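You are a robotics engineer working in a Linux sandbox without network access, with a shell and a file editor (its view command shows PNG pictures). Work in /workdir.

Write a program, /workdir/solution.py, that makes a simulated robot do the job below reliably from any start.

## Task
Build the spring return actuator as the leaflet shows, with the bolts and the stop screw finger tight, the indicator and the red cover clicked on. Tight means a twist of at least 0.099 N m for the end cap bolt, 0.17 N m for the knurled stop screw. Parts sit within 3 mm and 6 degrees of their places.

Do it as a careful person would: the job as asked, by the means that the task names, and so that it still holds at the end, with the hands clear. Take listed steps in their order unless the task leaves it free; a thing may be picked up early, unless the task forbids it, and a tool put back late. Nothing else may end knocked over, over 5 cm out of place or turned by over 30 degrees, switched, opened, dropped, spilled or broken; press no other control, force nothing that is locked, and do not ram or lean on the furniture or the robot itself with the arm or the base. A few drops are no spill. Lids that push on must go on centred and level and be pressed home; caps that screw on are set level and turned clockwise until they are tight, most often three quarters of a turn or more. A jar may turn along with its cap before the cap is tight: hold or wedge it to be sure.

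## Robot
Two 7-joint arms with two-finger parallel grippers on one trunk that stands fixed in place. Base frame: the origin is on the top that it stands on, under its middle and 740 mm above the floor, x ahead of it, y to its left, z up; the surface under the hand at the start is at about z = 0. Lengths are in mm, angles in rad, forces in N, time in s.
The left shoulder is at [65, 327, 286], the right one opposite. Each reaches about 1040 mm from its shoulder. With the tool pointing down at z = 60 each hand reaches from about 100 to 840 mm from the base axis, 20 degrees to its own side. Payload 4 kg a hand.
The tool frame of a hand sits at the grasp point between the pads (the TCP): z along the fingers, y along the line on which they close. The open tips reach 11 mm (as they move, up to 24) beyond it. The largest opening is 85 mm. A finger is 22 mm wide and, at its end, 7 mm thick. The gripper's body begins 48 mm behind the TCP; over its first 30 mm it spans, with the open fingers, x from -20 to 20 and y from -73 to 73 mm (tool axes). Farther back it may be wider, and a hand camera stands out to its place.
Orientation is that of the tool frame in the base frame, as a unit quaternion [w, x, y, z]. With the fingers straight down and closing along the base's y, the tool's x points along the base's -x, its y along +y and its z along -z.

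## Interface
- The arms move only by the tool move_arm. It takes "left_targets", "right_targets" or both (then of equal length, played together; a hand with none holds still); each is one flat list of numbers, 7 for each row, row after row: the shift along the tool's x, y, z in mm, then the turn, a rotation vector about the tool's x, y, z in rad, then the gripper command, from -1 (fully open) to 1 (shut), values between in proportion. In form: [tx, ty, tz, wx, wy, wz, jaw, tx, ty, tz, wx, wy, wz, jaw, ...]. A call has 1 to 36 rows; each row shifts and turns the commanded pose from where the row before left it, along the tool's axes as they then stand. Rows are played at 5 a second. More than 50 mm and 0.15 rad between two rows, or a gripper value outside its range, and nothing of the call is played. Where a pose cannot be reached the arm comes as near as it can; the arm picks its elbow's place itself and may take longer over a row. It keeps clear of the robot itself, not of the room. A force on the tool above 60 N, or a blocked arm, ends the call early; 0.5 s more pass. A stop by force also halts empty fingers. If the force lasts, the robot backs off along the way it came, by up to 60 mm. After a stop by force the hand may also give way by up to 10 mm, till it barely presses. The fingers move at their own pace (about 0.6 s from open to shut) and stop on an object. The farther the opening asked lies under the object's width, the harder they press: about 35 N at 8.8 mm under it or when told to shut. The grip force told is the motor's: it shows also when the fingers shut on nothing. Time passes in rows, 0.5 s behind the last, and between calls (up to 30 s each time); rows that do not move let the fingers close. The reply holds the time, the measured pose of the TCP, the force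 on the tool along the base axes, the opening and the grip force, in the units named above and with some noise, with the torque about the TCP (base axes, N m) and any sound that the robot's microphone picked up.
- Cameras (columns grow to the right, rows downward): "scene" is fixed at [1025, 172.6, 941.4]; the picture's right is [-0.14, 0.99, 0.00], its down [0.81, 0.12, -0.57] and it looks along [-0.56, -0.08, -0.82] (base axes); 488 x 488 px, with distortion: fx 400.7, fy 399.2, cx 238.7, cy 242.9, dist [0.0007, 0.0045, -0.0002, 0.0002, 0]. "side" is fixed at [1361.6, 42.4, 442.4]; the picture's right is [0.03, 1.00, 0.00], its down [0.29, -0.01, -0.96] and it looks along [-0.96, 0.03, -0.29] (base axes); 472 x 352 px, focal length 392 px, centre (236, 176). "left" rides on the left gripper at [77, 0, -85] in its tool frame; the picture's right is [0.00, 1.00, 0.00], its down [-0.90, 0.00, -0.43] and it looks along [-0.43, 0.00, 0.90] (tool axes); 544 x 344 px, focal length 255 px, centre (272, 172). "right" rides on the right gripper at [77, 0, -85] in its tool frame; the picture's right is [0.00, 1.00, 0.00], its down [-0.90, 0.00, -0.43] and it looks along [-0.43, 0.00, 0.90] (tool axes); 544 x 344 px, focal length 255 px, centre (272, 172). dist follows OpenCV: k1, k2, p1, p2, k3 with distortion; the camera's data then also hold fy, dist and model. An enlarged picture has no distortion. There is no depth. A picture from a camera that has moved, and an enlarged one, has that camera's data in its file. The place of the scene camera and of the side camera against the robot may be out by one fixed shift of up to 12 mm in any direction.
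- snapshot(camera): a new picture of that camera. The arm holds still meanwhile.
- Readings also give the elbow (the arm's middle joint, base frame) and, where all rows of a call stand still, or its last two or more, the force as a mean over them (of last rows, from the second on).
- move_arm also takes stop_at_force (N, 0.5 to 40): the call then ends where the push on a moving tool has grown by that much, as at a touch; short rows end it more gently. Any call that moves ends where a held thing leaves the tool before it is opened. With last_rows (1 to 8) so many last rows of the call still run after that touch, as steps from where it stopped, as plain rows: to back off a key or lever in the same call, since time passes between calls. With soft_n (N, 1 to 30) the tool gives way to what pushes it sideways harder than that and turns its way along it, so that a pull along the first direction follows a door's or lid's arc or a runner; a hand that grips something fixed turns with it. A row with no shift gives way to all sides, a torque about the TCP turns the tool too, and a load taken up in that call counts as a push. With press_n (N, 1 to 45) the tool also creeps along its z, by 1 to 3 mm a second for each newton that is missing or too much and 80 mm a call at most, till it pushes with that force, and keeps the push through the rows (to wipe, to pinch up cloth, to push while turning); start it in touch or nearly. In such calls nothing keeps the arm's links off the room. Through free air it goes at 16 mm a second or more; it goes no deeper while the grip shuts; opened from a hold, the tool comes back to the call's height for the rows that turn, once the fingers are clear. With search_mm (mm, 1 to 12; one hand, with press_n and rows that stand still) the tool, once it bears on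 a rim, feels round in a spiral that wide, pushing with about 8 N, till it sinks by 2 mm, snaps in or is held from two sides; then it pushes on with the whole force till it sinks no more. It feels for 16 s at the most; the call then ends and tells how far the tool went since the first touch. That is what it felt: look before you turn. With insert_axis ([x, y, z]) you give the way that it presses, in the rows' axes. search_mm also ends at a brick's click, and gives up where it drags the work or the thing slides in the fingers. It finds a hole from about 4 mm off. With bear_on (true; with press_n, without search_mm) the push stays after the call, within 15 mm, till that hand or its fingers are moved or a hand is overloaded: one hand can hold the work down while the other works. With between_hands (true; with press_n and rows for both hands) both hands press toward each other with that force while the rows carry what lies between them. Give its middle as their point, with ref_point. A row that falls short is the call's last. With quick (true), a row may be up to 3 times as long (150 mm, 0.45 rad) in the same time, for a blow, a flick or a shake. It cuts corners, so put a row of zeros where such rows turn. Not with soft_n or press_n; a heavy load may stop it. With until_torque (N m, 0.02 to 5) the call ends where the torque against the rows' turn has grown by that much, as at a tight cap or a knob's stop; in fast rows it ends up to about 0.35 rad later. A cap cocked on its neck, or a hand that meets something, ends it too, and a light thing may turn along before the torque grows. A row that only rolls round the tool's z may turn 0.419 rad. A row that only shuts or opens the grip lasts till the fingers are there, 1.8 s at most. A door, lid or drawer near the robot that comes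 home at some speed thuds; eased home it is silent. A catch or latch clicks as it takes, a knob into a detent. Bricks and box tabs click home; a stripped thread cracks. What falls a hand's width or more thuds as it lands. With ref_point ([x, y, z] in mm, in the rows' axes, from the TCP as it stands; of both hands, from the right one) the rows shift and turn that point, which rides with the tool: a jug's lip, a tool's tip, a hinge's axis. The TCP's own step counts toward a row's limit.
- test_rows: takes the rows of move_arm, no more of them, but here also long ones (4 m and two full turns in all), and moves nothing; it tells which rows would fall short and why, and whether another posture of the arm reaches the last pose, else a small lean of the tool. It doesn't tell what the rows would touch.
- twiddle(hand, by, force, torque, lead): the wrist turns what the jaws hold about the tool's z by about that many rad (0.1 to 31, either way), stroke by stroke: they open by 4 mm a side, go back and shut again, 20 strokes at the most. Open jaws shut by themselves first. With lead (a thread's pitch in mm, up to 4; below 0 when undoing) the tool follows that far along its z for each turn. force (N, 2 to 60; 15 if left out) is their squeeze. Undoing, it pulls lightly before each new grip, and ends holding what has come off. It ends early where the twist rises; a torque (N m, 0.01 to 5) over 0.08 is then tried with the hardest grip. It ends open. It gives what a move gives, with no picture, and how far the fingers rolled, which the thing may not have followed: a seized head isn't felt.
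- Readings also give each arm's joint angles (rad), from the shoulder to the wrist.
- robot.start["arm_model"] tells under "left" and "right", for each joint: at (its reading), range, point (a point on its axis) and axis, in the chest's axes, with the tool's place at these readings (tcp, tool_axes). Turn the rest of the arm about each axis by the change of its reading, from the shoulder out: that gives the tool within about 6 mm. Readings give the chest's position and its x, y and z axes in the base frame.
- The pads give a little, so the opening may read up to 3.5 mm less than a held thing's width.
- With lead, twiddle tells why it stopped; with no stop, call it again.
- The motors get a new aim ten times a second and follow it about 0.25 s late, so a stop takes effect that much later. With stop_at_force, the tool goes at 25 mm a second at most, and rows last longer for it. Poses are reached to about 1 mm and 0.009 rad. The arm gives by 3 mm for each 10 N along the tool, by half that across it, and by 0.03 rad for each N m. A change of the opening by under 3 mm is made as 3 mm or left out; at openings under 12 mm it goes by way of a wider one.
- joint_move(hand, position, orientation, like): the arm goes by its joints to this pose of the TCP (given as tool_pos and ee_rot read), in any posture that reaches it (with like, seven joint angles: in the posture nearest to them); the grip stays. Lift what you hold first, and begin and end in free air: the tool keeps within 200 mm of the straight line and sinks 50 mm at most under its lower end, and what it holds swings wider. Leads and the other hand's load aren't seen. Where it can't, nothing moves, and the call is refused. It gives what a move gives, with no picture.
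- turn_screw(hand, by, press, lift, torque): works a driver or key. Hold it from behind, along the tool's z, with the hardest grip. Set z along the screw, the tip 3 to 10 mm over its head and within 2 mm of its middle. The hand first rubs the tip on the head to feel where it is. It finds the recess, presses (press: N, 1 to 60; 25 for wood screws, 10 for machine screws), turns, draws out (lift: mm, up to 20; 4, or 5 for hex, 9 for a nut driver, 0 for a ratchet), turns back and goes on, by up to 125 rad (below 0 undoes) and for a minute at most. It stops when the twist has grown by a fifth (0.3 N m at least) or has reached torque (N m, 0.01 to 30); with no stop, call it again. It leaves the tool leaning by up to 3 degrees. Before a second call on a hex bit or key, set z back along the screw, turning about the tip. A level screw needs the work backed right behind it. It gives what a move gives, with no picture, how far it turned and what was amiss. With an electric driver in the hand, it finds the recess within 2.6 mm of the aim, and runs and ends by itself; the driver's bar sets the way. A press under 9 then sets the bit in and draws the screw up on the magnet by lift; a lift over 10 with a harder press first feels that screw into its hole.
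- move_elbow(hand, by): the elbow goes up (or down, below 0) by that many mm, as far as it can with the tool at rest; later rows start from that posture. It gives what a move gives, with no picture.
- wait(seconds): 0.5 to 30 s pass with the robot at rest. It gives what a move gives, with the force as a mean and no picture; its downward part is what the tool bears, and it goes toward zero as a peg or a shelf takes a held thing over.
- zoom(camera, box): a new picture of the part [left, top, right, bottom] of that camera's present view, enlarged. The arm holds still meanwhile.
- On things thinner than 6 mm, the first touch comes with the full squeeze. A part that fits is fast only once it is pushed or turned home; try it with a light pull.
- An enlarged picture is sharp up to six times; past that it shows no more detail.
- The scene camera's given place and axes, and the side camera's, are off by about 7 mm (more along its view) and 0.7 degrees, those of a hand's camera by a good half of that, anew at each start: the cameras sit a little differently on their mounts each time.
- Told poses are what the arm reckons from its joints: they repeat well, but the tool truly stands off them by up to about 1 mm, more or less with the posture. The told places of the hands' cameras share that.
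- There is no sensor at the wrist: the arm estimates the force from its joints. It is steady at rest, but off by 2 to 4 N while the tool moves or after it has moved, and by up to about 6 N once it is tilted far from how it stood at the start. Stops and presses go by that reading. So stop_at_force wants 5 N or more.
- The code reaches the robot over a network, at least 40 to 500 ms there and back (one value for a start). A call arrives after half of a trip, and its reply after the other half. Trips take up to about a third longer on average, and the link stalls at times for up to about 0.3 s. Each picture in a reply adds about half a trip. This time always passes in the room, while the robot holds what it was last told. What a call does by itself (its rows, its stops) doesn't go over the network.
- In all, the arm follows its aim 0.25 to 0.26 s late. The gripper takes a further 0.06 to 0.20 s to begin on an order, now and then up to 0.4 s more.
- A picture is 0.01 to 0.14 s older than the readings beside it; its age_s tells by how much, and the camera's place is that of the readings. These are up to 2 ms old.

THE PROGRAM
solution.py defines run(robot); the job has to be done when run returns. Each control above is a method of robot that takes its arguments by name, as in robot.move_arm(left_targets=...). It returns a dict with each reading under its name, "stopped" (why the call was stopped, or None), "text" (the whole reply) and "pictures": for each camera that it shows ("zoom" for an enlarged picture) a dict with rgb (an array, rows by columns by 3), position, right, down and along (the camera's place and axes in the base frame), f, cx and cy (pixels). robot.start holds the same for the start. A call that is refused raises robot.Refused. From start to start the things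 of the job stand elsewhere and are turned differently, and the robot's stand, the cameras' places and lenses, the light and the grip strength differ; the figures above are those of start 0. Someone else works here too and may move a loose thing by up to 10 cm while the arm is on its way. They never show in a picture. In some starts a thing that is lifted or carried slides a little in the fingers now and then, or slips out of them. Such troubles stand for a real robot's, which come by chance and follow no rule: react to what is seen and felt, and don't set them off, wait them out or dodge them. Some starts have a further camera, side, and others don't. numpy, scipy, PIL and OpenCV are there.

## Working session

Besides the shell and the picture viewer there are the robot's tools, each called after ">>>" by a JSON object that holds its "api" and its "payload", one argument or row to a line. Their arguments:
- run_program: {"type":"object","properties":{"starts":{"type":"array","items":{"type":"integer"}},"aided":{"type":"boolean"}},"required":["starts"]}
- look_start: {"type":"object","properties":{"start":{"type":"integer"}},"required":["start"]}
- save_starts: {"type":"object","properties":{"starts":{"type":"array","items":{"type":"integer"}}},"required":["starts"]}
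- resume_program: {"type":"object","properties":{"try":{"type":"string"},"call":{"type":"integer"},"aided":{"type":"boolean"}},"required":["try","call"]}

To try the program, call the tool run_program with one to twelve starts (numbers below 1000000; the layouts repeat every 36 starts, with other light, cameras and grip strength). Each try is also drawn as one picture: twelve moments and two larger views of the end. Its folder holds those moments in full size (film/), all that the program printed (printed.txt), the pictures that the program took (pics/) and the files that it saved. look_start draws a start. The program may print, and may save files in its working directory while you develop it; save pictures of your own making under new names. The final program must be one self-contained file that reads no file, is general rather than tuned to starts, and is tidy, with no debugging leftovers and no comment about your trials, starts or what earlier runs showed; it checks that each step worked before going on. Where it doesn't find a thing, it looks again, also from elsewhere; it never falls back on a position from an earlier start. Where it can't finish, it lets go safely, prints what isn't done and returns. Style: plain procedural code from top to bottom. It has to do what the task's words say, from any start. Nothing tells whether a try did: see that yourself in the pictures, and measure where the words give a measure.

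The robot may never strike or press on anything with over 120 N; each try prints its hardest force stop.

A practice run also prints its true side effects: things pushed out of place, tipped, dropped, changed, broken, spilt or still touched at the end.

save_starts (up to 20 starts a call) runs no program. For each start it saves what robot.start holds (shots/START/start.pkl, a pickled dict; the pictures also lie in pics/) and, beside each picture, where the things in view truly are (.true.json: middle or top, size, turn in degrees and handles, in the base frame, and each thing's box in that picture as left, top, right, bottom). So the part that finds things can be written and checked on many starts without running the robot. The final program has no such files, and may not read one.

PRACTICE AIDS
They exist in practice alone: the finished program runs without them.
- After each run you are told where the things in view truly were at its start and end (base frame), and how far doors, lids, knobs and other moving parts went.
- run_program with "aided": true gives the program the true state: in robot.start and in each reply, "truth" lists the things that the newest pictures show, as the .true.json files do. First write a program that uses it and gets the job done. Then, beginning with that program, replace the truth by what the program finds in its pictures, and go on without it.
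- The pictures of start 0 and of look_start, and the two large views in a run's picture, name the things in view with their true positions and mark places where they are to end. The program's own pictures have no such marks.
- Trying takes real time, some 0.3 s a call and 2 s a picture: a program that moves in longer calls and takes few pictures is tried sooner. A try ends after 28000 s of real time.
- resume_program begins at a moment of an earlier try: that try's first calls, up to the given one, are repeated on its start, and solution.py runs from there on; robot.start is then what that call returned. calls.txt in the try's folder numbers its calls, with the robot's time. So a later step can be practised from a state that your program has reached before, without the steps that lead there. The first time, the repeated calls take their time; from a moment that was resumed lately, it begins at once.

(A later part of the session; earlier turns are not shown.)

```bash
cd /workdir; cat src/10_base.py src/20_shapes.py
```

```text
import collections
import functools
import itertools

import cv2
import numpy as np
from scipy import ndimage
from scipy.optimize import least_squares
from scipy.spatial.transform import Rotation

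# ---------------------------------------------------------------- geometry

EX, EY, EZ = np.eye(3)
S = {}  # what the program knows: newest readings, calibration, places of things


class Trouble(Exception):
    """A step that could not be done."""


class DeadEnd(Trouble):
    """A trouble that another try would not mend."""


def vec(*values):
    return np.array(values, float)


def unit(v):
    return np.asarray(v, float) / np.linalg.norm(v)


def turn(rotvec):
    return cv2.Rodrigues(np.asarray(rotvec, float))[0]


def rotvec(R):
    return Rotation.from_matrix(R).as_rotvec()


def about(axis, degrees):
    return turn(axis * np.radians(degrees))


def heading(degrees):
    return about(EZ, degrees) @ EX


def azimuth(v):
    return np.degrees(np.arctan2(v[1], v[0]))


def angle_between(a, b):
    return np.degrees(np.arccos(np.clip(unit(a) @ unit(b), -1, 1)))


def wrap(angle, period=360.0):
    return (angle + period / 2) % period - period / 2


def frame(z, x):
    """Axes with the given z, and x as near the given one as can be."""
    z = unit(z)
    x = unit(x - z * (x @ z))
    return np.column_stack([x, np.cross(z, x), z])


def compose(a, b):
    return a[0] + a[1] @ b[0], a[1] @ b[1]


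def inverse(a):
    return -a[1].T @ a[0], a[1].T


def moved(pose, shift):
    return pose[0] + shift, pose[1]


def best_of(scored):
    """Of entries that begin with a score, the one with the highest."""
    return max(scored, key=lambda entry: entry[0])


def tool_down(az, lean=0.0):
    """Fingers down, the camera's side towards az; a lean points the fingers away from that side."""
    return frame(-EZ, heading(az)) @ about(EY, -lean)


# ---------------------------------------------------------------- the arms

HAND, HELPER = "left", "right"  # one hand looks and carries; the other can push head-on at the side of the body
SHOULDER = {"left": vec(60, 330, 285.6), "right": vec(60, -330, 285.6)}
JOINT_SIGNS = {"left": vec(-1, 1, 1, 1, 1, 1, 1), "right": vec(1, 1, -1, 1, -1, 1, -1)}
JOINT_LIMITS = vec(3.054, 2.199, 3.054, 2.53, 3.054, 2.042, 3.054)
UPPER_ARM, FOREARM, HAND_LENGTH = 420.8, 314.4, 309.5
CAMERA_PLACE, CAMERA_AXIS = vec(77, 0, -84), unit([-0.431, 0, 0.902])
EIGHTHS = np.linspace(0, 1, 9)[:, None]


def arm_points(hand, joints):
    """Elbow, wrist and tool pose at these joint angles."""
    R, reached = np.eye(3), [SHOULDER[hand]]
    for k, angle in enumerate(JOINT_SIGNS[hand] * joints):
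        R = R @ turn((EY if k % 2 else EZ) * angle)
        if k % 2:
            reached.append(reached[-1] + R[:, 2] * (UPPER_ARM, FOREARM, HAND_LENGTH)[k // 2])
    return reached[1], reached[2], (reached[3], R @ about(EZ, 180))


def each_posture(hand, pose):
    """The elbow-up postures that reach a pose, each as (cost, joint angles)."""
    span = pose[0] - pose[1][:, 2] * HAND_LENGTH - SHOULDER[hand]
    d = np.linalg.norm(span)
    if not 270 < d < UPPER_ARM + FOREARM - 8:
        return
    along = (UPPER_ARM ** 2 - FOREARM ** 2 + d * d) / (2 * d)
    out = np.sqrt(UPPER_ARM ** 2 - along ** 2)
    up = frame(span, EZ)[:, 0]
    for swivel in (0, -15, 15, -30, 30, -45, 45, -60, 60):
        upper = span / d * along + about(span / d, swivel) @ up * out
        lean = np.arccos(upper[2] / UPPER_ARM)
        first = np.arctan2(upper[1], upper[0])
        if upper[:2] @ span[:2] < 0:
            first, lean = wrap(first + np.pi, 2 * np.pi), -lean
        links = SHOULDER[hand] + np.concatenate([EIGHTHS * upper, upper + EIGHTHS * (span - upper)])
        to_trunk = np.hypot(links[:, 0], links[:, 1]).min()
        if to_trunk < 95 or ((links[:, 0] < 0) & (np.abs(links[:, 1]) < 100)).any():
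            continue
        R = turn(EZ * first) @ turn(EY * lean)
        fore = R.T @ (span - upper)
        third, fourth = np.arctan2(fore[1], fore[0]), np.arccos(fore[2] / FOREARM)
        W = (R @ turn(EZ * third) @ turn(EY * fourth)).T @ pose[1] @ about(EZ, 180)
        joints = JOINT_SIGNS[hand] * vec(first, lean, third, fourth, np.arctan2(W[1, 2], W[0, 2]),
                                         np.arccos(np.clip(W[2, 2], -1, 1)), np.arctan2(W[2, 1], -W[2, 0]))
        room = JOINT_LIMITS - np.abs(joints)
        if room.min() > 0.06:
            cost = (swivel / 40) ** 2 + np.sum(np.maximum(0, 0.4 - room) ** 2) * 20 + max(0, 135 - to_trunk) / 12
            cost += 8 * max(0, 0.45 - joints[5]) + 8 * max(0, 0.55 - fourth)
            yield cost + 0.3 * joints[4] ** 2 + 0.12 * joints[6] ** 2, joints


def postures(hand, pose):
    return sorted(each_posture(hand, pose), key=lambda entry: entry[0])


def reachable(hand, pose):
    return any(each_posture(hand, pose))


def call(name, **arguments):
    reply = getattr(S["robot"], name)(**arguments)
    S["now"].update({key: value for key, value in reply.items() if key != "pictures"})
    S["heard"] += " ".join(row for row in reply["text"].splitlines() if row.startswith("heard"))
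    return reply


def tool(hand):
    w, x, y, z = S["now"][hand + "_ee_rot"]
    return vec(*S["now"][hand + "_tool_pos"]), Rotation.from_quat([x, y, z, w]).as_matrix()


def opening(hand):
    return S["now"][hand + "_width"]


def force(hand):
    return vec(*S["now"][hand + "_ft_force"])


def joint_angles(hand):
    return vec(*S["now"][hand + "_joint angles"])


def tip_reach(width):
    """How far the finger tips stand beyond the TCP at an opening."""
    return np.sqrt(57.5 ** 2 - (width / 2 - 5.5) ** 2) - 33.0


def rows_between(start, end, step=45.0, twist=0.14):
    spin = rotvec(start[1].T @ end[1])
    n = int(max(1, np.ceil(np.linalg.norm(end[0] - start[0]) / step), np.ceil(np.linalg.norm(spin) / twist)))
    return [[*((start[1] @ turn(spin * k / n)).T @ (end[0] - start[0]) / n), *(spin / n)] for k in range(n)]


def play(hand, rows, **options):
    """Plays rows, and keeps track of the commanded pose."""
    for first in range(0, len(rows), 36):
        some = rows[first:first + 36]
        flat = [float(value) for row in some for value in (*row, S["jaw"][hand])]
        reply = call("move_arm", **{hand + "_targets": flat}, **options)
        for row in some:
            S["aim"][hand] = compose(S["aim"][hand], (vec(*row[:3]), turn(row[3:])))
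        if reply["stopped"] or "press_n" in options or "soft_n" in options:
            S["aim"][hand] = tool(hand)
        if reply["stopped"]:
            break
    return reply


def line(hand, *poses, step=45.0, **options):
    """Moves the tool in straight lines through the poses."""
    rows, here = [], S["aim"][hand]
    for pose in poses:
        rows += rows_between(here, pose, step)
        here = pose
    return play(hand, rows, **options)


def set_jaws(hand, width):
    """Drives the fingers to an opening; at 0 they grip with their whole force."""
    S["jaw"][hand] = float(np.clip(1 - 2 * width / 85, -1, 1))
    return play(hand, [[0] * 6])


def by_joints(hand, pose, joints):
    x, y, z, w = Rotation.from_matrix(pose[1]).as_quat().tolist()
    reply = call("joint_move", hand=hand, position=pose[0].tolist(), orientation=[w, x, y, z], like=joints.tolist())
    S["aim"][hand] = tool(hand) if reply["stopped"] else pose
    return reply

# ---------------------------------------------------------------- shapes

def shape(steps=(), holes=(), boxes=(), rings=(), lines=(), solids=(), tube=None, core=(), halo=(), bevel=1.2,
          spacing=1.5):
    """A thing's solids and edges, in its own frame.

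    Steps are cylinders (z0, z1, r) on the z axis, holes (x, y, z, r, +1 or -1 as they open up or down), boxes
    (low corner, high corner, corner radius), rings (z, r), and a tube is (r, thickness). Solids are further boxes
    that show no edges. Core points lie inside the thing's coloured bulk, halo points where its colour has ended.
    """
    circles, lines = [(0, 0, z, r) for z, r in rings], list(lines)
    for z0, z1, r in steps:
        for z, inward in ((z0, 1), (z1, -1)):
            wider = max((other[2] for other in steps if z in other[:2] and other[2] != r), default=0)
            if wider > r + 1:
                circles.append((0, 0, z, r))
            else:
                circles += [(0, 0, z + inward * bevel, r), (0, 0, z, r - bevel)]
    for x, y, z, r, facing in holes:
        circles += [(x, y, z, r + bevel * 0.85), (x, y, z - facing * bevel * 0.85, r)]
    for (x0, y0, z0), (x1, y1, z1), corner in boxes:
        for z in (z0, z1) if z1 - z0 > 12 else (z1,):
            lines += [((x0 + corner, y, z), (x1 - corner, y, z)) for y in (y0, y1)]
            lines += [((x, y0 + corner, z), (x, y1 - corner, z)) for x in (x0, x1)]
        if corner == 0:
            lines += [((x, y, z0), (x, y, z1)) for x in (x0, x1) for y in (y0, y1)]
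    points, tangents = [np.zeros((0, 3))], [np.zeros((0, 3))]
    for x, y, z, r in circles:
        a = np.linspace(0, 2 * np.pi, max(20, int(2 * np.pi * r / spacing)), endpoint=False)
        points.append(np.column_stack([x + r * np.cos(a), y + r * np.sin(a), np.full_like(a, z)]))
        tangents.append(np.column_stack([-np.sin(a), np.cos(a), 0 * a]))
    for a, b in lines:
        a, b = vec(*a), vec(*b)
        n = max(2, int(np.linalg.norm(b - a) / spacing))
        points.append(a + np.outer((np.arange(n) + 0.5) / n, b - a))
        tangents.append(np.tile(unit(b - a), (n, 1)))
    form = {"points": np.concatenate(points), "tangents": np.concatenate(tangents), "steps": list(steps),
            "holes": list(holes), "boxes": [(vec(*box[0]), vec(*box[1])) for box in (*boxes, *solids)],
            "tube": tube, "core": vec(*core), "halo": vec(*halo).reshape(-1, 3), "bevel": bevel, "spacing": spacing}
    form["skin"] = np.concatenate([form["points"], circle(tube[0], 90) if tube else np.zeros((0, 3))])
    form["hulls"] = [np.concatenate([circle(r, 16, z0), circle(r, 16, z1)]) for z0, z1, r in steps]
    form["hulls"] += [np.array(list(itertools.product(*zip(lo, hi)))) for lo, hi in form["boxes"]]
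    form["corners"] = np.concatenate(form["hulls"] or [form["skin"] - tube[1] / 2 * EZ])
    form["size"] = np.linalg.norm(form["corners"], axis=1).max() + 3
    form["middle"] = (form["corners"].min(0) + form["corners"].max(0)) / 2
    form["radius"] = np.linalg.norm(form["corners"] - form["middle"], axis=1).max()
    return form


def circle(r, n, z=0.0, first=0.0):
    return np.array([r * heading(first + 360 * k / n) + z * EZ for k in range(n)])


def box_distance(over):
    """Distance from a box, given by how much a point overshoots it along each axis."""
    return np.linalg.norm(np.maximum(over, 0), axis=-1) + np.minimum(over.max(-1), 0)


def distance(form, pose, X):
    """How far points lie from the solids of a thing (below 0 inside them)."""
    P = (X - pose[0]) @ pose[1]
    out = np.hypot(P[..., 0], P[..., 1])
    gaps = [box_distance(np.stack([out - r, np.abs(P[..., 2] - (z0 + z1) / 2) - (z1 - z0) / 2], -1))
            for z0, z1, r in form["steps"]]
    gaps += [box_distance(np.abs(P - (lo + hi) / 2) - (hi - lo) / 2) for lo, hi in form["boxes"]]
    if form["tube"]:
        gaps.append(np.hypot(out - form["tube"][0], P[..., 2]) - form["tube"][1] / 2)
    return np.min(gaps, axis=0)


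def hidden(form, pose, X, eye):
    """Which of the points X the solids of a thing hide from the eye."""
    slack = 0.2 + 0.5 * form["bevel"]
    P = (X - pose[0]) @ pose[1]
    D = (eye - pose[0]) @ pose[1] - P
    D[np.abs(D) < 1e-9] = 1e-9
    hit = np.zeros(len(X), bool)
    a, b, c = (D[:, :2] ** 2).sum(1), (P[:, :2] * D[:, :2]).sum(1), (P[:, :2] ** 2).sum(1)
    for z0, z1, r in form["steps"]:
        low, high = (z0 + 0.1 - P[:, 2]) / D[:, 2], (z1 - 0.1 - P[:, 2]) / D[:, 2]
        square = b * b - a * (c - (r - 0.1) ** 2)
        root = np.sqrt(np.maximum(square, 0))
        enter = np.maximum((-b - root) / a, np.minimum(low, high))
        leave = np.minimum((-b + root) / a, np.maximum(low, high))
        hit |= (square > 0) & ((np.minimum(leave, 1) - np.maximum(enter, 0)) * np.sqrt(a + D[:, 2] ** 2) > 2 * slack)
    for lo, hi in form["boxes"]:
        low, high = (lo + 0.1 - P) / D, (hi - 0.1 - P) / D
        enter, leave = np.minimum(low, high).max(1), np.maximum(low, high).min(1)
        hit |= (np.minimum(leave, 1) - np.maximum(enter, 0)) * np.linalg.norm(D, axis=1) > 2 * slack
    return hit


def covered(X, eye, solids):
    """The share of the points X that some solids, each a (form, pose), hide from the eye."""
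    return np.mean(np.any([hidden(form, pose, X, eye) for form, pose in solids], axis=0))


def slab(length, width, height, corner=5):
    return (-length / 2, -width / 2, 0), (length / 2, width / 2, height), corner


def holder(length, width, height, walls=(), rails=()):
    """A dark plate that parts are laid out on."""
    rim = np.array([(x, y, 0) for x in (-1, -0.5, 0, 0.5, 1) for y in (-1, 0, 1) if 1 in (abs(x), abs(y))])
    inner, outer = (rim * (length / 2 + more, width / 2 + more, 0) + height * EZ for more in (-5, 6))
    return shape(boxes=[slab(length, width, height, 4), *walls], solids=rails, core=[*inner, height * EZ],
                 halo=outer, bevel=0.3, spacing=4.0)


def shaft(*heights):
    return [(0, 0, z) for z in heights]


# Each part's z points back out of the assembly. The body's x points at the upper rack, its -y out of the side hole.
BOLT_PLACES = circle(36 * np.sqrt(2), 4, first=45)
POCKETS = circle(25, 6)
HEXAGON = circle(7.5, 6, first=30)
BODY_TOP, CAP_TOP, SHAFT_HEIGHT = 150.0, 190.0, 100.0
# The light side faces of the open fingers' pads, in the tool frame.
PAD_FACES = vec(*[[(11.4, side * y, z) for y, z in ((43.7, -26.9), (48.9, -26.9), (48.9, 7.4), (43.7, 7.4))]
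                  for side in (-1, 1)])
FORMS = {
    "body": shape(boxes=[((-48, -48, 138), (48, 48, 150), 12)], solids=[((-48, -48, 0), (48, 48, 150))],
                  rings=[(154.8, 37.5), (155.1, 39.8)], holes=[(x, y, 150, 4.05, 1) for x, y, _ in BOLT_PLACES],
                  core=[*circle(44, 8, 150), *circle(47, 4, 150, 22), *circle(47, 4, 150, 68), *circle(58, 4, 150, 45)],
                  halo=[*circle(20, 8, 150), *circle(56, 4, 150)], bevel=0.05),
    "foot": shape(solids=[((-82, -67, 0), (82, 67, 10)), ((-72, -11, 0), (72, 11, 50))]
                  + [((x - 8, y - 8, 0), (x + 8, y + 8, 18)) for x in (-72, 72) for y in (-55, 55)]),
    "unseen": shape(solids=[((-200, -600, 0), (1000, 900, 270))]),
    "litter": shape(solids=[((-200, -600, 0), (1000, 900, 45))]),
    "leaflet": shape(boxes=[((-210, -150, -4), (210, 150, 0), 0)], solids=[((-218, -150, -200), (218, 150, -4))],
                     spacing=6.0, bevel=0.3,
                     core=[(x, y, 0) for x in range(-200, 201, 80) for y in (-140, -50, 50, 140)],
                     halo=[(x, -165, 0) for x in range(-200, 201, 80)]
                     + [(x, y, 0) for x in (-225, 225) for y in (-120, -40, 40, 120)]),
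    "tray": holder(224, 140, 6),
    "rack": holder(224, 40, 21),
    "spring plate": holder(132, 90, 10),
    "seal plate": holder(104, 104, 4, rails=[((x - 3, -48, 0), (x + 3, 48, 15)) for x in (-20, 20)]
                         + [((-48, y - 3, 0), (48, y + 3, 15)) for y in (-20, 20)]),
    "piston holder": holder(84, 92, 6, [((-30, y - 6, 0), (30, y + 6, 60), 0) for y in (-24, 24)]),
    "washer stand": holder(44, 44, 4, [((-4, -17, 0), (4, 17, 14), 0)]),
    "pads": shape(lines=[(face[k - 1], face[k]) for face in PAD_FACES for k in range(4)],
                  solids=[((0, 0, -60), (1, 1, -59))], spacing=0.7),
    "side hole": shape(solids=[((-1, -1, -9), (1, 1, -8))], holes=[(0, 0, 0, 13.3, 1)], bevel=1.0),
    "pinion": shape([(-61, -31, 8.8), (-31, -1, 13), (-1, 18, 12.85), (18, 51, 8.8), (51, 61, 5.7)],
                    core=shaft(-55, -45, -35, 5, 12, 25, 35, 45)),
    "bush": shape([(-11, 0.5, 12.9), (0.5, 11, 16.7)], [(0, 0, 11, 9.1, 1), (0, 0, -11, 9.1, -1)],
                  core=[*circle(13, 6, 6), *circle(11, 6, -5)]),
    "collar": shape([(-4, 4, 14.7)], [(0, 0, 4, 9.1, 1), (0, 0, -4, 9.1, -1)], core=circle(12, 10)),
    "indicator": shape([(-8, 8, 18.7)], [(0, 0, -8, 6, -1)], core=circle(14, 10),
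                       lines=[((-17, y, 8.2), (17, y, 8.2)) for y in (-2.75, 2.75)]),
    "piston": shape([(-16, 0, 37.1), (0, 16, 8)], [(x, y, 0, 8.5, 1) for x, y, _ in POCKETS],
                    [((16.6, -12.7, -66), (27, 12.7, -16), 0)], [(-8, 37.1), (-12, 37.1)], bevel=1.0, spacing=2.0,
                    core=[*circle(30, 6, -2, 30), *circle(14, 3, -2), (0, 0, 12), (22, 0, -35), (22, 0, -55)]),
    "piston rack": shape(boxes=[((16.6, -12.7, -66), (27, 12.7, -16), 0)], bevel=0.5),
    "piston disc": shape([(-16, 0, 37.1)]),
    "spring": shape([(-19, 19, 7.8)], rings=[(-15.5, 7.8), (15.5, 7.8)], core=[*shaft(-14, -9, -4, 1, 6), *circle(6, 4, -13)],
                    bevel=0.8),
    "seal": shape(tube=(42.6, 4.6), core=circle(42.6, 24), spacing=2.5),
    "end cap": shape([(36, 52, 14.8)], [(0, 0, 52, 11.2, 1), (0, 0, 50.5, 4.8, 1)]
                     + [(x, y, 36, 4.2, 1) for x, y, _ in BOLT_PLACES], [slab(96, 96, 36, 12)],
                     core=[*circle(25, 4, 34), *circle(43, 4, 34), *circle(48, 4, 34, 28), *circle(48, 4, 34, 62)],
                     spacing=2.0),
    "bolt": shape([(-50, 0, 3.6)], solids=[((-6.4, -3.7, 0), (6.4, 3.7, 10)), ((-3, -5.6, 0), (3, 5.6, 10))],
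                  lines=[(a + z * EZ, b + z * EZ) for a, b in zip(HEXAGON, np.roll(HEXAGON, 1, 0)) for z in (0, 10)]
                  + [(a, a + 10 * EZ) for a in HEXAGON], core=[*circle(3, 4, 8), (0, 0, 3)], bevel=0.5, spacing=1.2),
    "washer": shape([(-1.5, 1.5, 10.8)], [(0, 0, 1.5, 5.4, 1), (0, 0, -1.5, 5.4, -1)], core=circle(8, 10), bevel=0.3),
    "stop screw": shape([(-29, 0, 4.7), (0, 12.6, 10.8)], core=[*shaft(-24, -16, -8), *circle(6, 5, 6)], bevel=0.8),
    "cover": shape([(0, 13.7, 14)], [(0, 0, 0, 11.2, -1)], rings=[(15.1, 12.5)], core=[*circle(8, 6, 9), (0, 0, 9)],
                   bevel=0.3),
}
BAR_MARKS = vec(*[(x, y, 8) for x in (-15, -12, -9, 9, 12, 15) for y in (-1.2, 0, 1.2)])

# Colours as (red over green, blue over green, tolerance, least and most brightness): logarithms, with the bench's
# own colour taken as BENCH_COLOUR.
BENCH_COLOUR = vec(150, 120, 90)
COLOURS = {"dark": (0.05, -0.04, 0.14, -9, 0.05), "metal": (0.05, -0.06, 0.14, -0.05, 9),
           "white": (0.05, -0.1, 0.16, 0.3, 9), "brass": (0.24, -0.76, 0.2, -9, 9), "yellow": (0.08, -0.93, 0.3, 0.15, 9),
           "copper": (0.48, -0.4, 0.13, -9, 9), "orange": (0.66, -0.26, 0.2, -9, 9), "red": (0.95, -0.07, 0.3, -9, 9),
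           "blue": (-0.6, 0.36, 0.25, -0.15, 9)}


def tilted(tilt, spin=0.0):
    """The upward direction, in a thing's own frame, when its axis leans by so much."""
    return about(EZ, spin) @ about(EY, tilt) @ EZ


# For each kind: how many there are, its colour, and the turn about its axis after which it looks the same.
# Then the ways it can rest: which way is up, and how high its lowest point may be.
LOW = (0, 6)
KINDS = {
    "body": (1, "metal", 90, [(EZ, (0,))]),
    "leaflet": (1, "white", 360, [(tilted(58, 90), (-104,))]),
    "end cap": (1, "blue", 90, [(EZ, (0, 12)), (EX, (0,))]),
    "piston": (1, "metal", 360, [(tilted(45), LOW), (tilted(66, 90), (0,)), (tilted(66, -90), (0,)), (EZ, (7,)),
                                 (tilted(79, 180), (0,))]),
    "tray": (1, "dark", 180, [(EZ, (0,))]),
    "rack": (1, "dark", 180, [(EZ, (0,))]),
    "spring plate": (1, "dark", 180, [(EZ, (0,))]),
    "seal plate": (1, "dark", 90, [(EZ, (0,))]),
    "piston holder": (1, "dark", 180, [(EZ, (0,))]),
    "washer stand": (1, "dark", 180, [(EZ, (0,))]),
    "pinion": (1, "metal", 0, [(EX, LOW)]),
    "indicator": (1, "yellow", 180, [(EY, LOW), (EZ, LOW), (-EZ, LOW)]),
    "bush": (1, "white", 0, [(EX, LOW), (EZ, LOW), (-EZ, LOW)]),
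    "collar": (1, "brass", 0, [(EX, LOW), (EZ, LOW)]),
    "seal": (1, "orange", 0, [(EZ, (15, 6, 0))]),
    "cover": (1, "red", 0, [(EZ, LOW), (-EZ, LOW), (EX, LOW)]),
    "spring": (6, "red", 0, [(EZ, LOW), (EX, LOW)]),
    "washer": (1, "copper", 0, [(EZ, (14, 6, 0))]),
    "bolt": (4, "metal", 60, [(EZ, (4,)), (tilted(87), LOW)]),
    "stop screw": (1, "metal", 0, [(EX, LOW), (tilted(77), (0,)), (-EZ, LOW)]),
}
```

```bash
cd /workdir; cat src/30_vision.py src/40_motion.py
```

```text
# ---------------------------------------------------------------- pictures and outlines

def place_camera(pic, error):
    """Puts a picture's camera where it truly is: its told place, corrected by the calibration."""
    pic["at"], pic["axes"] = compose(pic["told"], (error[:3], turn(error[3:])))


def picture(raw, error=np.zeros(6), fingers=()):
    U, _, Vt = np.linalg.svd(np.column_stack([raw["right"], raw["down"], raw["along"]]))
    pic = {"rgb": raw["rgb"].astype(np.float32), "told": (vec(*raw["position"]), U @ Vt), "f": raw["f"],
           "centre": vec(raw["cx"], raw["cy"]) - 0.5, "fingers": list(fingers), "slopes": {}}
    place_camera(pic, error)
    return pic


def project(pic, X):
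    Y = (X - pic["at"]) @ pic["axes"]
    return Y[..., :2] / np.maximum(Y[..., 2:], 1.0) * pic["f"] + pic["centre"]


def rays(pic, uv):
    xy = (np.asarray(uv, float) - pic["centre"]) / pic["f"]
    return np.concatenate([xy, np.ones_like(xy[..., :1])], -1) @ pic["axes"].T


def on_level(pic, uv, z):
    d = rays(pic, uv)
    return pic["at"] + d * (z - pic["at"][2]) / d[..., 2:]


def inside(pic, uv, margin=0):
    height, width = pic["rgb"].shape[:2]
    return (uv.min(-1) >= margin) & (uv[..., 0] <= width - 1 - margin) & (uv[..., 1] <= height - 1 - margin)


def sample(image, uv):
    uv = np.asarray(uv, np.float32)
    flat = uv.reshape(-1, 2)
    padded = np.concatenate([flat, np.zeros((-len(flat) % 256, 2), np.float32)]).reshape(-1, 256, 2)
    values = cv2.remap(image, padded, None, cv2.INTER_LINEAR, borderMode=cv2.BORDER_REPLICATE)
    return values.reshape(-1, *image.shape[2:])[:len(flat)].reshape(uv.shape[:-1] + image.shape[2:])


def slopes(pic, blur):
    """The colour structure tensor (xx, xy, yy) of a picture, evened out between dark and bright."""
    blur = round(float(blur) * 2) / 2
    if blur not in pic["slopes"]:
        smooth = cv2.GaussianBlur(np.sqrt(pic["rgb"] + 12) * 22, (0, 0), max(blur, 0.7))
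        gx, gy = (cv2.Sobel(smooth, cv2.CV_32F, dx, 1 - dx) * max(blur, 1.0) / 8 for dx in (1, 0))
        pic["slopes"][blur] = np.dstack([(gx * gx).mean(2), (gx * gy).mean(2), (gy * gy).mean(2)])
    return pic["slopes"][blur]


def outline(form, pose, pic, blockers=()):
    """Points on the edges of a thing that a picture can show, and their directions, in the thing's own frame."""
    eye = (pic["at"] - pose[0]) @ pose[1]
    points, tangents = [form["points"]], [form["tangents"]]
    for z0, z1, r in form["steps"]:
        if z1 - z0 > 2.5 and np.hypot(*eye[:2]) > 2 * r:
            z = np.linspace(z0 + form["bevel"], z1 - form["bevel"], max(2, int((z1 - z0) / form["spacing"])))
            for side in (-1, 1):
                foot = r * heading(azimuth(eye) + side * np.degrees(np.arccos(r / np.hypot(*eye[:2]))))
                points.append(foot + np.outer(z, EZ))
                tangents.append(np.tile(EZ, (len(z), 1)))
    if form["tube"]:
        middle, along = form["skin"], np.cross(EZ, form["skin"]) / form["tube"][0]
        across = np.cross(along, eye - middle)
        across *= form["tube"][1] / 2 / np.linalg.norm(across, axis=1)[:, None]
        points += [middle + across, middle - across]
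        tangents += [along, along]
    points, tangents = np.concatenate(points), np.concatenate(tangents)
    X = points @ pose[1].T + pose[0]
    seen = inside(pic, project(pic, X), 3) & ~hidden(form, pose, X, pic["at"])
    for other, other_pose in [*pic["fingers"], *blockers]:
        seen &= ~hidden(other, other_pose, X, pic["at"])
    return points[seen], tangents[seen]


def traced(pic, pose, points, tangents):
    """Where outline points fall in a picture, the normals there, and the pixels to a millimetre."""
    X = points @ pose[1].T + pose[0]
    uv = project(pic, X)
    along = project(pic, X + 0.1 * tangents @ pose[1].T) - uv
    normal = along[:, ::-1] * (1, -1) / (np.linalg.norm(along, axis=1)[:, None] + 1e-9)
    return uv, normal, pic["f"] / np.maximum((X - pic["at"]) @ pic["axes"][:, 2], 1.0)


def across_edge(tensor, normal):
    nx, ny = normal[..., 0], normal[..., 1]
    return tensor[..., 0] * nx * nx + 2 * tensor[..., 1] * nx * ny + tensor[..., 2] * ny * ny


def agreement(pic, uv, normal, blur):
    """From -1 to 1: how well the picture's edges run as the outline does."""
    tensor = sample(slopes(pic, blur), uv)
    total = tensor[..., 0] + tensor[..., 2]
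    return (2 * across_edge(tensor, normal) - total) / (total + 16.0)


def nearest_edges(pic, uv, normal, reach):
    """How far along each normal the likeliest edge lies (pixels), and a weight for it."""
    steps = np.linspace(-1, 1, 21) * (reach + 1)
    tensor = sample(slopes(pic, max(1.0, min(reach / 5, 2.5))), uv[:, None] + steps[:, None] * normal[:, None])
    across = across_edge(tensor, normal[:, None])
    strength = np.sqrt(np.maximum(across, 0))
    left, mid, right = strength[:, :-2], strength[:, 1:-1], strength[:, 2:]
    aligned = (across > 0.8 * (tensor[..., 0] + tensor[..., 2]))[:, 1:-1]
    worth = np.where((mid >= left) & (mid > right) & aligned, mid ** 2 / (mid ** 2 + 12.0), 0)
    best = np.argmax(worth * mid ** 0.25 * np.exp(-0.8 * (steps[1:-1] / reach) ** 2), axis=1)
    at = np.arange(len(uv)), best
    fine = 0.5 * (left[at] - right[at]) / np.minimum(left[at] - 2 * mid[at] + right[at], -1e-6)
    return steps[1:-1][best] + np.clip(fine, -0.5, 0.5) * (steps[1] - steps[0]), worth[at]


def freedom(shifts=(), turns=()):
    """The ways a pose may be off: shifts (mm) and turns (degrees), each as long as its likely error."""
    return np.array([[*s, 0, 0, 0] for s in shifts] + [[0, 0, 0, *np.radians(t)] for t in turns], float)


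def nudged(pose, twist, centre):
    R = turn(twist[3:])
    return centre + R @ (pose[0] - centre) + twist[:3], R @ pose[1]


def fit_together(members, pics, free, reach=2.0, blockers=(), centre=None):
    """Draws a rigid group of (form, pose) onto the edges in the pictures.

    Gives the first one's pose, and the share of the outline in sight that lies on an edge.
    """
    x, share, centre = np.zeros(len(free)), 0.0, members[0][1][0] if centre is None else centre
    for rounds, span in enumerate([*np.geomspace(max(reach, 0.4), 0.35, 6), 0.7]):
        if rounds in (0, 3):
            now = [(form, nudged(pose, x @ free, centre)) for form, pose in members]
            outlines = [[outline(form, pose, pic, [*blockers, *now[:k], *now[k + 1:]])
                         for k, (form, pose) in enumerate(now)] for pic in pics]
        A, b, weights, fits = [], [], [], []
        for pic, seen in zip(pics, outlines):
            X = np.concatenate([points @ pose[1].T + pose[0] - centre for (points, _), (_, pose) in zip(seen, members)])
            along = np.concatenate([tangents @ pose[1].T for (_, tangents), (_, pose) in zip(seen, members)])
            if len(X) < 8:
                continue
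            group, tried = (nudged((centre, np.eye(3)), x @ free, centre),
                            [nudged((centre, np.eye(3)), x @ free + way * 1e-3, centre) for way in free])
            uv, normal, scale = traced(pic, group, X, along)
            pixels = max(span * np.median(scale), 1.5)
            offset, weight = nearest_edges(pic, uv, normal, pixels)
            A.append(np.column_stack([((project(pic, X @ R.T + p) - uv) * normal).sum(1) * 1e3
                                      for p, R in tried]) / pixels)
            b.append(offset / pixels)
            weights.append(weight)
            fits.append(np.clip(2 * weight, 0, 1) * (np.abs(offset) < 0.75 * pixels))
        if not A:
            return members[0][1], 0.0
        A, b, weights = np.concatenate(A), np.concatenate(b), np.concatenate(weights)
        share, step = float(np.concatenate(fits).mean()), np.zeros(len(free))
        for _ in range(5):
            w = weights / (1 + ((b - A @ step) / 0.4) ** 2) ** 2
            step = np.linalg.solve((A.T * w) @ A + np.eye(len(free)), (A.T * w) @ b - x)
        x += step
    return nudged(members[0][1], x @ free, centre), share


def fit(form, pose, pics, free, reach=2.0, blockers=(), centre=None):
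    return fit_together([(form, pose)], pics, free, reach, blockers, centre)


def scan(form, poses, pics, ways, reach, blockers=(), points_used=150):
    """Tries each pose at a grid of shifts along two ways; gives (score, pose) for each, best first."""
    step = max(0.8, reach / 8)
    side = np.arange(-np.ceil(reach / step), np.ceil(reach / step) + 1) * step
    shifts = (side[:, None, None] * ways[0] + side[None, :, None] * ways[1]).reshape(-1, 3)
    found = []
    for pose in poses:
        total, count = np.zeros(len(shifts)), 0
        for pic in pics:
            points, tangents = outline(form, pose, pic, blockers)
            if len(points) < 8:
                continue
            keep = np.unique(np.linspace(0, len(points) - 1, points_used).astype(int))
            _, normal, scale = traced(pic, pose, points[keep], tangents[keep])
            uv = project(pic, points[keep] @ pose[1].T + pose[0] + shifts[:, None])
            score = agreement(pic, uv, normal, np.clip(0.45 * step * np.median(scale), 1, 5)) * inside(pic, uv)
            total, count = total + score.mean(1) * len(points), count + len(points)
        found.append((total.max() / max(count, 1), moved(pose, shifts[total.argmax()])))
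    return sorted(found, key=lambda entry: -entry[0])


def likeness(rgb, colour):
    """From 0 to 1: how much pixels look like one of the COLOURS."""
    a, b, tolerance, least, most = COLOURS[colour]
    logs = np.log(rgb * S["gain"].astype(np.float32) + 8)
    off = ((np.clip(logs[..., ::2] - logs[..., 1:2], -1, 1) - np.float32([a, b])) ** 2).sum(-1)
    bright = np.log(np.exp(logs).mean(-1) / 128)
    return np.exp(-0.5 * (off / tolerance ** 2) ** 2) * np.clip(0.5 + 4 * np.minimum(bright - least, most - bright), 0, 1)


def silhouette(pic, solids):
    """Where the solids, each a (form, pose), fall in a picture."""
    mask = np.zeros(pic["rgb"].shape[:2], np.uint8)
    for form, pose in solids:
        for corners in form["hulls"]:
            X = corners @ pose[1].T + pose[0]
            X = X[(X - pic["at"]) @ pic["axes"][:, 2] > 15]
            if len(X) > 2:
                cv2.fillConvexPoly(mask, cv2.convexHull(np.clip(project(pic, X), -8000, 8000).astype(np.int32)), 1)
    return cv2.dilate(mask, np.ones((3, 3), np.uint8)).astype(np.float32)


def shoot(box):
    """An enlarged picture of a part of the hand camera's view."""
    raw = call("zoom", camera=HAND, box=[float(edge) for edge in box])["pictures"]["zoom"]
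    return picture(raw, S["camera_error"], [(hand_form(round(opening(HAND))), tool(HAND))])


def look(point, radius):
    """A picture of what lies within a radius of a point, as large as it can be had."""
    camera = compose(compose(tool(HAND), S["view"]["mount"]), (S["camera_error"][:3], turn(S["camera_error"][3:])))
    x, y, depth = (point - camera[0]) @ camera[1]
    size, scale = S["view"]["size"], S["view"]["f"] / max(depth, 40)
    half = size / 2 * np.clip(2 * radius * scale / size[1], 1 / 5, 1)
    centre = np.clip(size / 2 + vec(x, y) * scale, half, size - half)
    return shoot([*(centre - half), *(centre + half)])


# ---------------------------------------------------------------- getting about

FAR = 40.0  # gaps wider than this are not told apart
POSTS = [(shape([(0, 110, 52), (110, 900, 22)]), (np.zeros(3), np.eye(3)))] + [
    (shape([(0, 400, 52)]), (place * (1, 1, 0), np.eye(3))) for place in SHOULDER.values()]
REST = {"left": (vec(400, 500, 400), tool_down(300)), "right": (vec(110, -820, 400), tool_down(275))}
HIGH_UP = vec(420, 150, 400), tool_down(320)


@functools.lru_cache(None)
def hand_form(width):
    """Boxes round the fingers and their links at an opening, in the tool frame; the pads come first."""
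    tip, inner, outer = tip_reach(width), width / 2, 63 + 0.11 * width
    knuckle = inner + 31
    rows = [(11, inner, inner + 6.5, tip - 40, tip), (7, inner + 6.5, inner + 12.5, tip - 40, tip - 8),
            (15, inner, 0.75 * knuckle + 0.25 * outer, tip - 62, tip - 40),
            (20, 0, 0.35 * knuckle + 0.65 * outer, tip - 80, tip - 62), (20, 0, outer, -105, tip - 80)]
    return shape(solids=[((-x, min(side * y0, side * y1), z0), (x, max(side * y0, side * y1), z1))
                         for x, y0, y1, z0, z1 in rows for side in (-1, 1)])


@functools.lru_cache(None)
def hand_balls(width):
    """Middles and radii of balls that cover the hand, its camera and the wrist."""
    fittings = [(vec(64, -14, -124), vec(100, 14, -86)), (vec(-53, -18, -124), vec(-30, 18, -86)),
                (vec(30, -48, -168), vec(78, 48, -140))]
    balls = [(0, 0, -z, 42) for z in range(135, 320, 30)]
    for k, (lo, hi) in enumerate(hand_form(width)["boxes"] + fittings):
        spacing, radius = ((5.5, 0), (7.5, 0), (16, 4.5))[min(k // 2, 2)]
        grid = np.stack(np.meshgrid(*[np.linspace(a, b, int(np.ceil((b - a) / spacing)) + 1)
                                      for a, b in zip(lo, hi)]), -1).reshape(-1, 3)
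        balls += [(*p, radius) for p in grid[((grid == lo) | (grid == hi)).any(1)]]
    return np.array(balls, float)


def others(*left_out):
    """The shapes and poses of all known things but these."""
    return [(FORMS[thing["kind"]], thing["pose"]) for thing in S["things"] if all(thing is not out for out in left_out)]


def own_parts():
    """The shapes and poses of the parts of the robot that stand still."""
    return POSTS + S["parked arm"]


def gaps(X, radii, obstacles):
    """For each set of balls, its gap to the bench, to each obstacle and to each of the robot's own parts."""
    found, clear = [np.minimum((X[..., 2] - S["bench"] - radii).min(-1), FAR)], np.full(X.shape[:-2], FAR)
    low, high = (X - radii[:, None]).reshape(-1, 3).min(0), (X + radii[:, None]).reshape(-1, 3).max(0)
    for form, pose in obstacles + own_parts():
        corners = form["corners"] @ pose[1].T + pose[0]
        near_low, near_high = corners.min(0) - FAR, corners.max(0) + FAR
        found.append(clear)
        if (near_low < high).all() and (near_high > low).all():
            near = ((X > near_low - radii[:, None]) & (X < near_high + radii[:, None])).all(-1)
            gap = np.full(near.shape, FAR)
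            gap[near] = distance(form, pose, X[near]) - np.broadcast_to(radii, near.shape)[near]
            found[-1] = np.minimum(gap.min(-1), FAR)
    return np.stack(found, -1)


def hand_gaps(poses, width, obstacles, load=None):
    """The gaps of the hand at each pose, with the thing that it holds (form, pose in the tool frame)."""
    balls = hand_balls(round(width))
    if load:
        skin = load[0]["skin"][::max(1, len(load[0]["skin"]) // 80)] @ load[1][1].T + load[1][0]
        balls = np.concatenate([balls, np.column_stack([skin, np.full(len(skin), 2.0)])])
    return gaps(np.array([balls[:, :3] @ R.T + p for p, R in poses]), balls[:, 3], obstacles)


def forearm_gap(hand, postures_tried):
    X = np.array([np.linspace(*arm_points(hand, joints)[:2], 9) for joints in postures_tried])
    return gaps(X, np.full(9, 50.0), others()).min()


def held_load(hand):
    held = S["held"] if hand == HAND else None
    return held and (FORMS[held["kind"]], held["in_hand"])


def nearest_posture(hand, pose, joints):
    found = postures(hand, pose)
    return min(found, key=lambda entry: entry[0] + 3 * np.sum((entry[1] - joints) ** 2))[1] if found else None


def joint_route(hand, start, end):
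    """The postures to pass on a move by the joints, or None where it would come too near anything."""
    way = np.linspace(start, end, 25)
    poses = [arm_points(hand, joints)[2] for joints in way]
    wanted = np.minimum(8 + 4 * np.minimum(np.arange(25), np.arange(25)[::-1]), 24)
    obstacles = [*others(), (FORMS["litter"], (np.zeros(3), np.eye(3)))]
    if (hand_gaps(poses, opening(hand), obstacles, held_load(hand)).min(1) < wanted).any():
        return None
    if forearm_gap(hand, way[::2]) < 5:
        return None
    places = np.array([pose[0] for pose in poses])
    for stride in (24, 12, 8, 6):
        legs = [places[k:k + stride + 1] for k in range(0, 24, stride)]
        if all(np.linalg.norm(leg - np.linspace(leg[0], leg[-1], len(leg)), axis=1).max() < 140
               and leg[:, 2].min() > min(leg[0, 2], leg[-1, 2]) - 30 for leg in legs):
            return list(way[stride::stride])
    return None


def checked(reply):
    """Raises where a move through free air was cut short."""
    if reply["stopped"]:
        raise Trouble(f"a move was cut short ({reply['stopped']})")
    return reply


def plan_way(hand, goal):
    """The lowest safe way to a pose, as (rise at the start, drop at the end, postures between); or None."""
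    start, now, found = S["aim"][hand], joint_angles(hand), postures(hand, goal)
    if not found:
        return None
    joints = min(found, key=lambda entry: entry[0] + 0.1 * np.abs(entry[1] - now).max())[1]
    rises = (0, 30, 60, 100, 150, 210, 280, 350)
    ups = [nearest_posture(hand, moved(start, EZ * rise), now) if rise else now for rise in rises]
    downs = [nearest_posture(hand, moved(goal, EZ * rise), joints) for rise in rises]
    for first, last in sorted(itertools.product(range(8), repeat=2), key=lambda k: 1.2 * rises[k[0]] + rises[k[1]]):
        if ups[first] is not None and downs[last] is not None and np.abs(downs[last] - joints).max() < 1.5:
            route = joint_route(hand, ups[first], downs[last])
            if route:
                return rises[first], rises[last], route
    return None


def follow(hand, way, goal):
    rise, drop, route = way
    if rise:
        checked(line(hand, moved(S["aim"][hand], EZ * rise)))
        route = joint_route(hand, joint_angles(hand), route[-1]) or route
    for passed in route[:-1]:
        checked(by_joints(hand, arm_points(hand, passed)[2], passed))
    checked(by_joints(hand, moved(goal, EZ * drop), route[-1]))
    if drop:
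        checked(line(hand, goal))


def draw_clear(hand):
    """Moves the tool a little way in a straight line, up and towards the open middle of the bench, if that is free."""
    here = S["aim"][hand]
    for shift in (unit(HIGH_UP[0] - here[0] + EZ) * 120, EZ * 80):
        poses = [moved(here, shift * share) for share in np.linspace(0.2, 1, 5)]
        if reachable(hand, poses[-1]) and hand_gaps(poses, opening(hand), others(), held_load(hand)).min() > 10:
            checked(line(hand, poses[-1]))
            return


def travel(hand, goal):
    """Takes the tool to a pose in free air; by way of a place high over the bench where there is no direct way."""
    for attempt in range(4):
        try:
            way = plan_way(hand, goal) if attempt != 2 else None
            detour = None if way else plan_way(hand, HIGH_UP)
            if detour:
                follow(hand, detour, HIGH_UP)
                way = plan_way(hand, goal)
            if way:
                return follow(hand, way, goal)
        except S["robot"].Refused as refusal:
            print(f"Taking another way: {refusal}.")
        draw_clear(hand)
    raise Trouble("no clear way leads to a pose")


def park(hand):
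    """Puts an arm out of the other one's way, and counts it among the obstacles."""
    if S["parked"] != hand:
        travel(hand, REST[hand])
        elbow, wrist, _ = arm_points(hand, joint_angles(hand))
        S["parked"] = hand
        S["parked arm"] = [(shape([(-60, np.linalg.norm(b - a) + 60, 70)]), (a, frame(b - a, EX)))
                           for a, b in ((SHOULDER[hand], elbow), (elbow, wrist), (wrist, REST[hand][0]))]


def view_pose(point, az, lean, away):
    """The tool pose from which the hand's camera looks at a point from so far away."""
    R = tool_down(az, lean)
    return point - R @ (CAMERA_PLACE + CAMERA_AXIS * away), R


def visit(pose):
    """Goes to a pose for taking pictures, if that is safe, and opens the fingers out of their way; tells if it did."""
    found = postures(HAND, pose)
    if not found or found[0][0] > 6 or any(np.linalg.norm(pose[0] - place) < 50 for place in S["bumped"]):
        return False
    if hand_gaps([pose], 85, others()).min() < 20 or forearm_gap(HAND, [found[0][1]]) < 10:
        return False
    way = plan_way(HAND, pose)
    if way is None:
        return False
    try:
        follow(HAND, way, pose)
    except S["robot"].Refused:
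        return False
    except Trouble:
        S["bumped"].append(pose[0])
        raise
    if opening(HAND) < 80:
        set_jaws(HAND, 85)
    return True


def begin(robot):
    S.clear()
    S.update(robot=robot, now={key: value for key, value in robot.start.items() if key != "pictures"}, heard="",
             things=[], held=None, bench=0.0, camera_error=np.zeros(6), jaw=dict.fromkeys(SHOULDER, -1.0),
             parked=None, bumped=[])
    S["aim"], S["parked arm"] = {hand: tool(hand) for hand in SHOULDER}, []
    pic = picture(robot.start["pictures"][HAND])
    S["view"] = {"mount": compose(inverse(tool(HAND)), pic["told"]), "f": pic["f"],
                 "size": vec(*pic["rgb"].shape[1::-1])}
```

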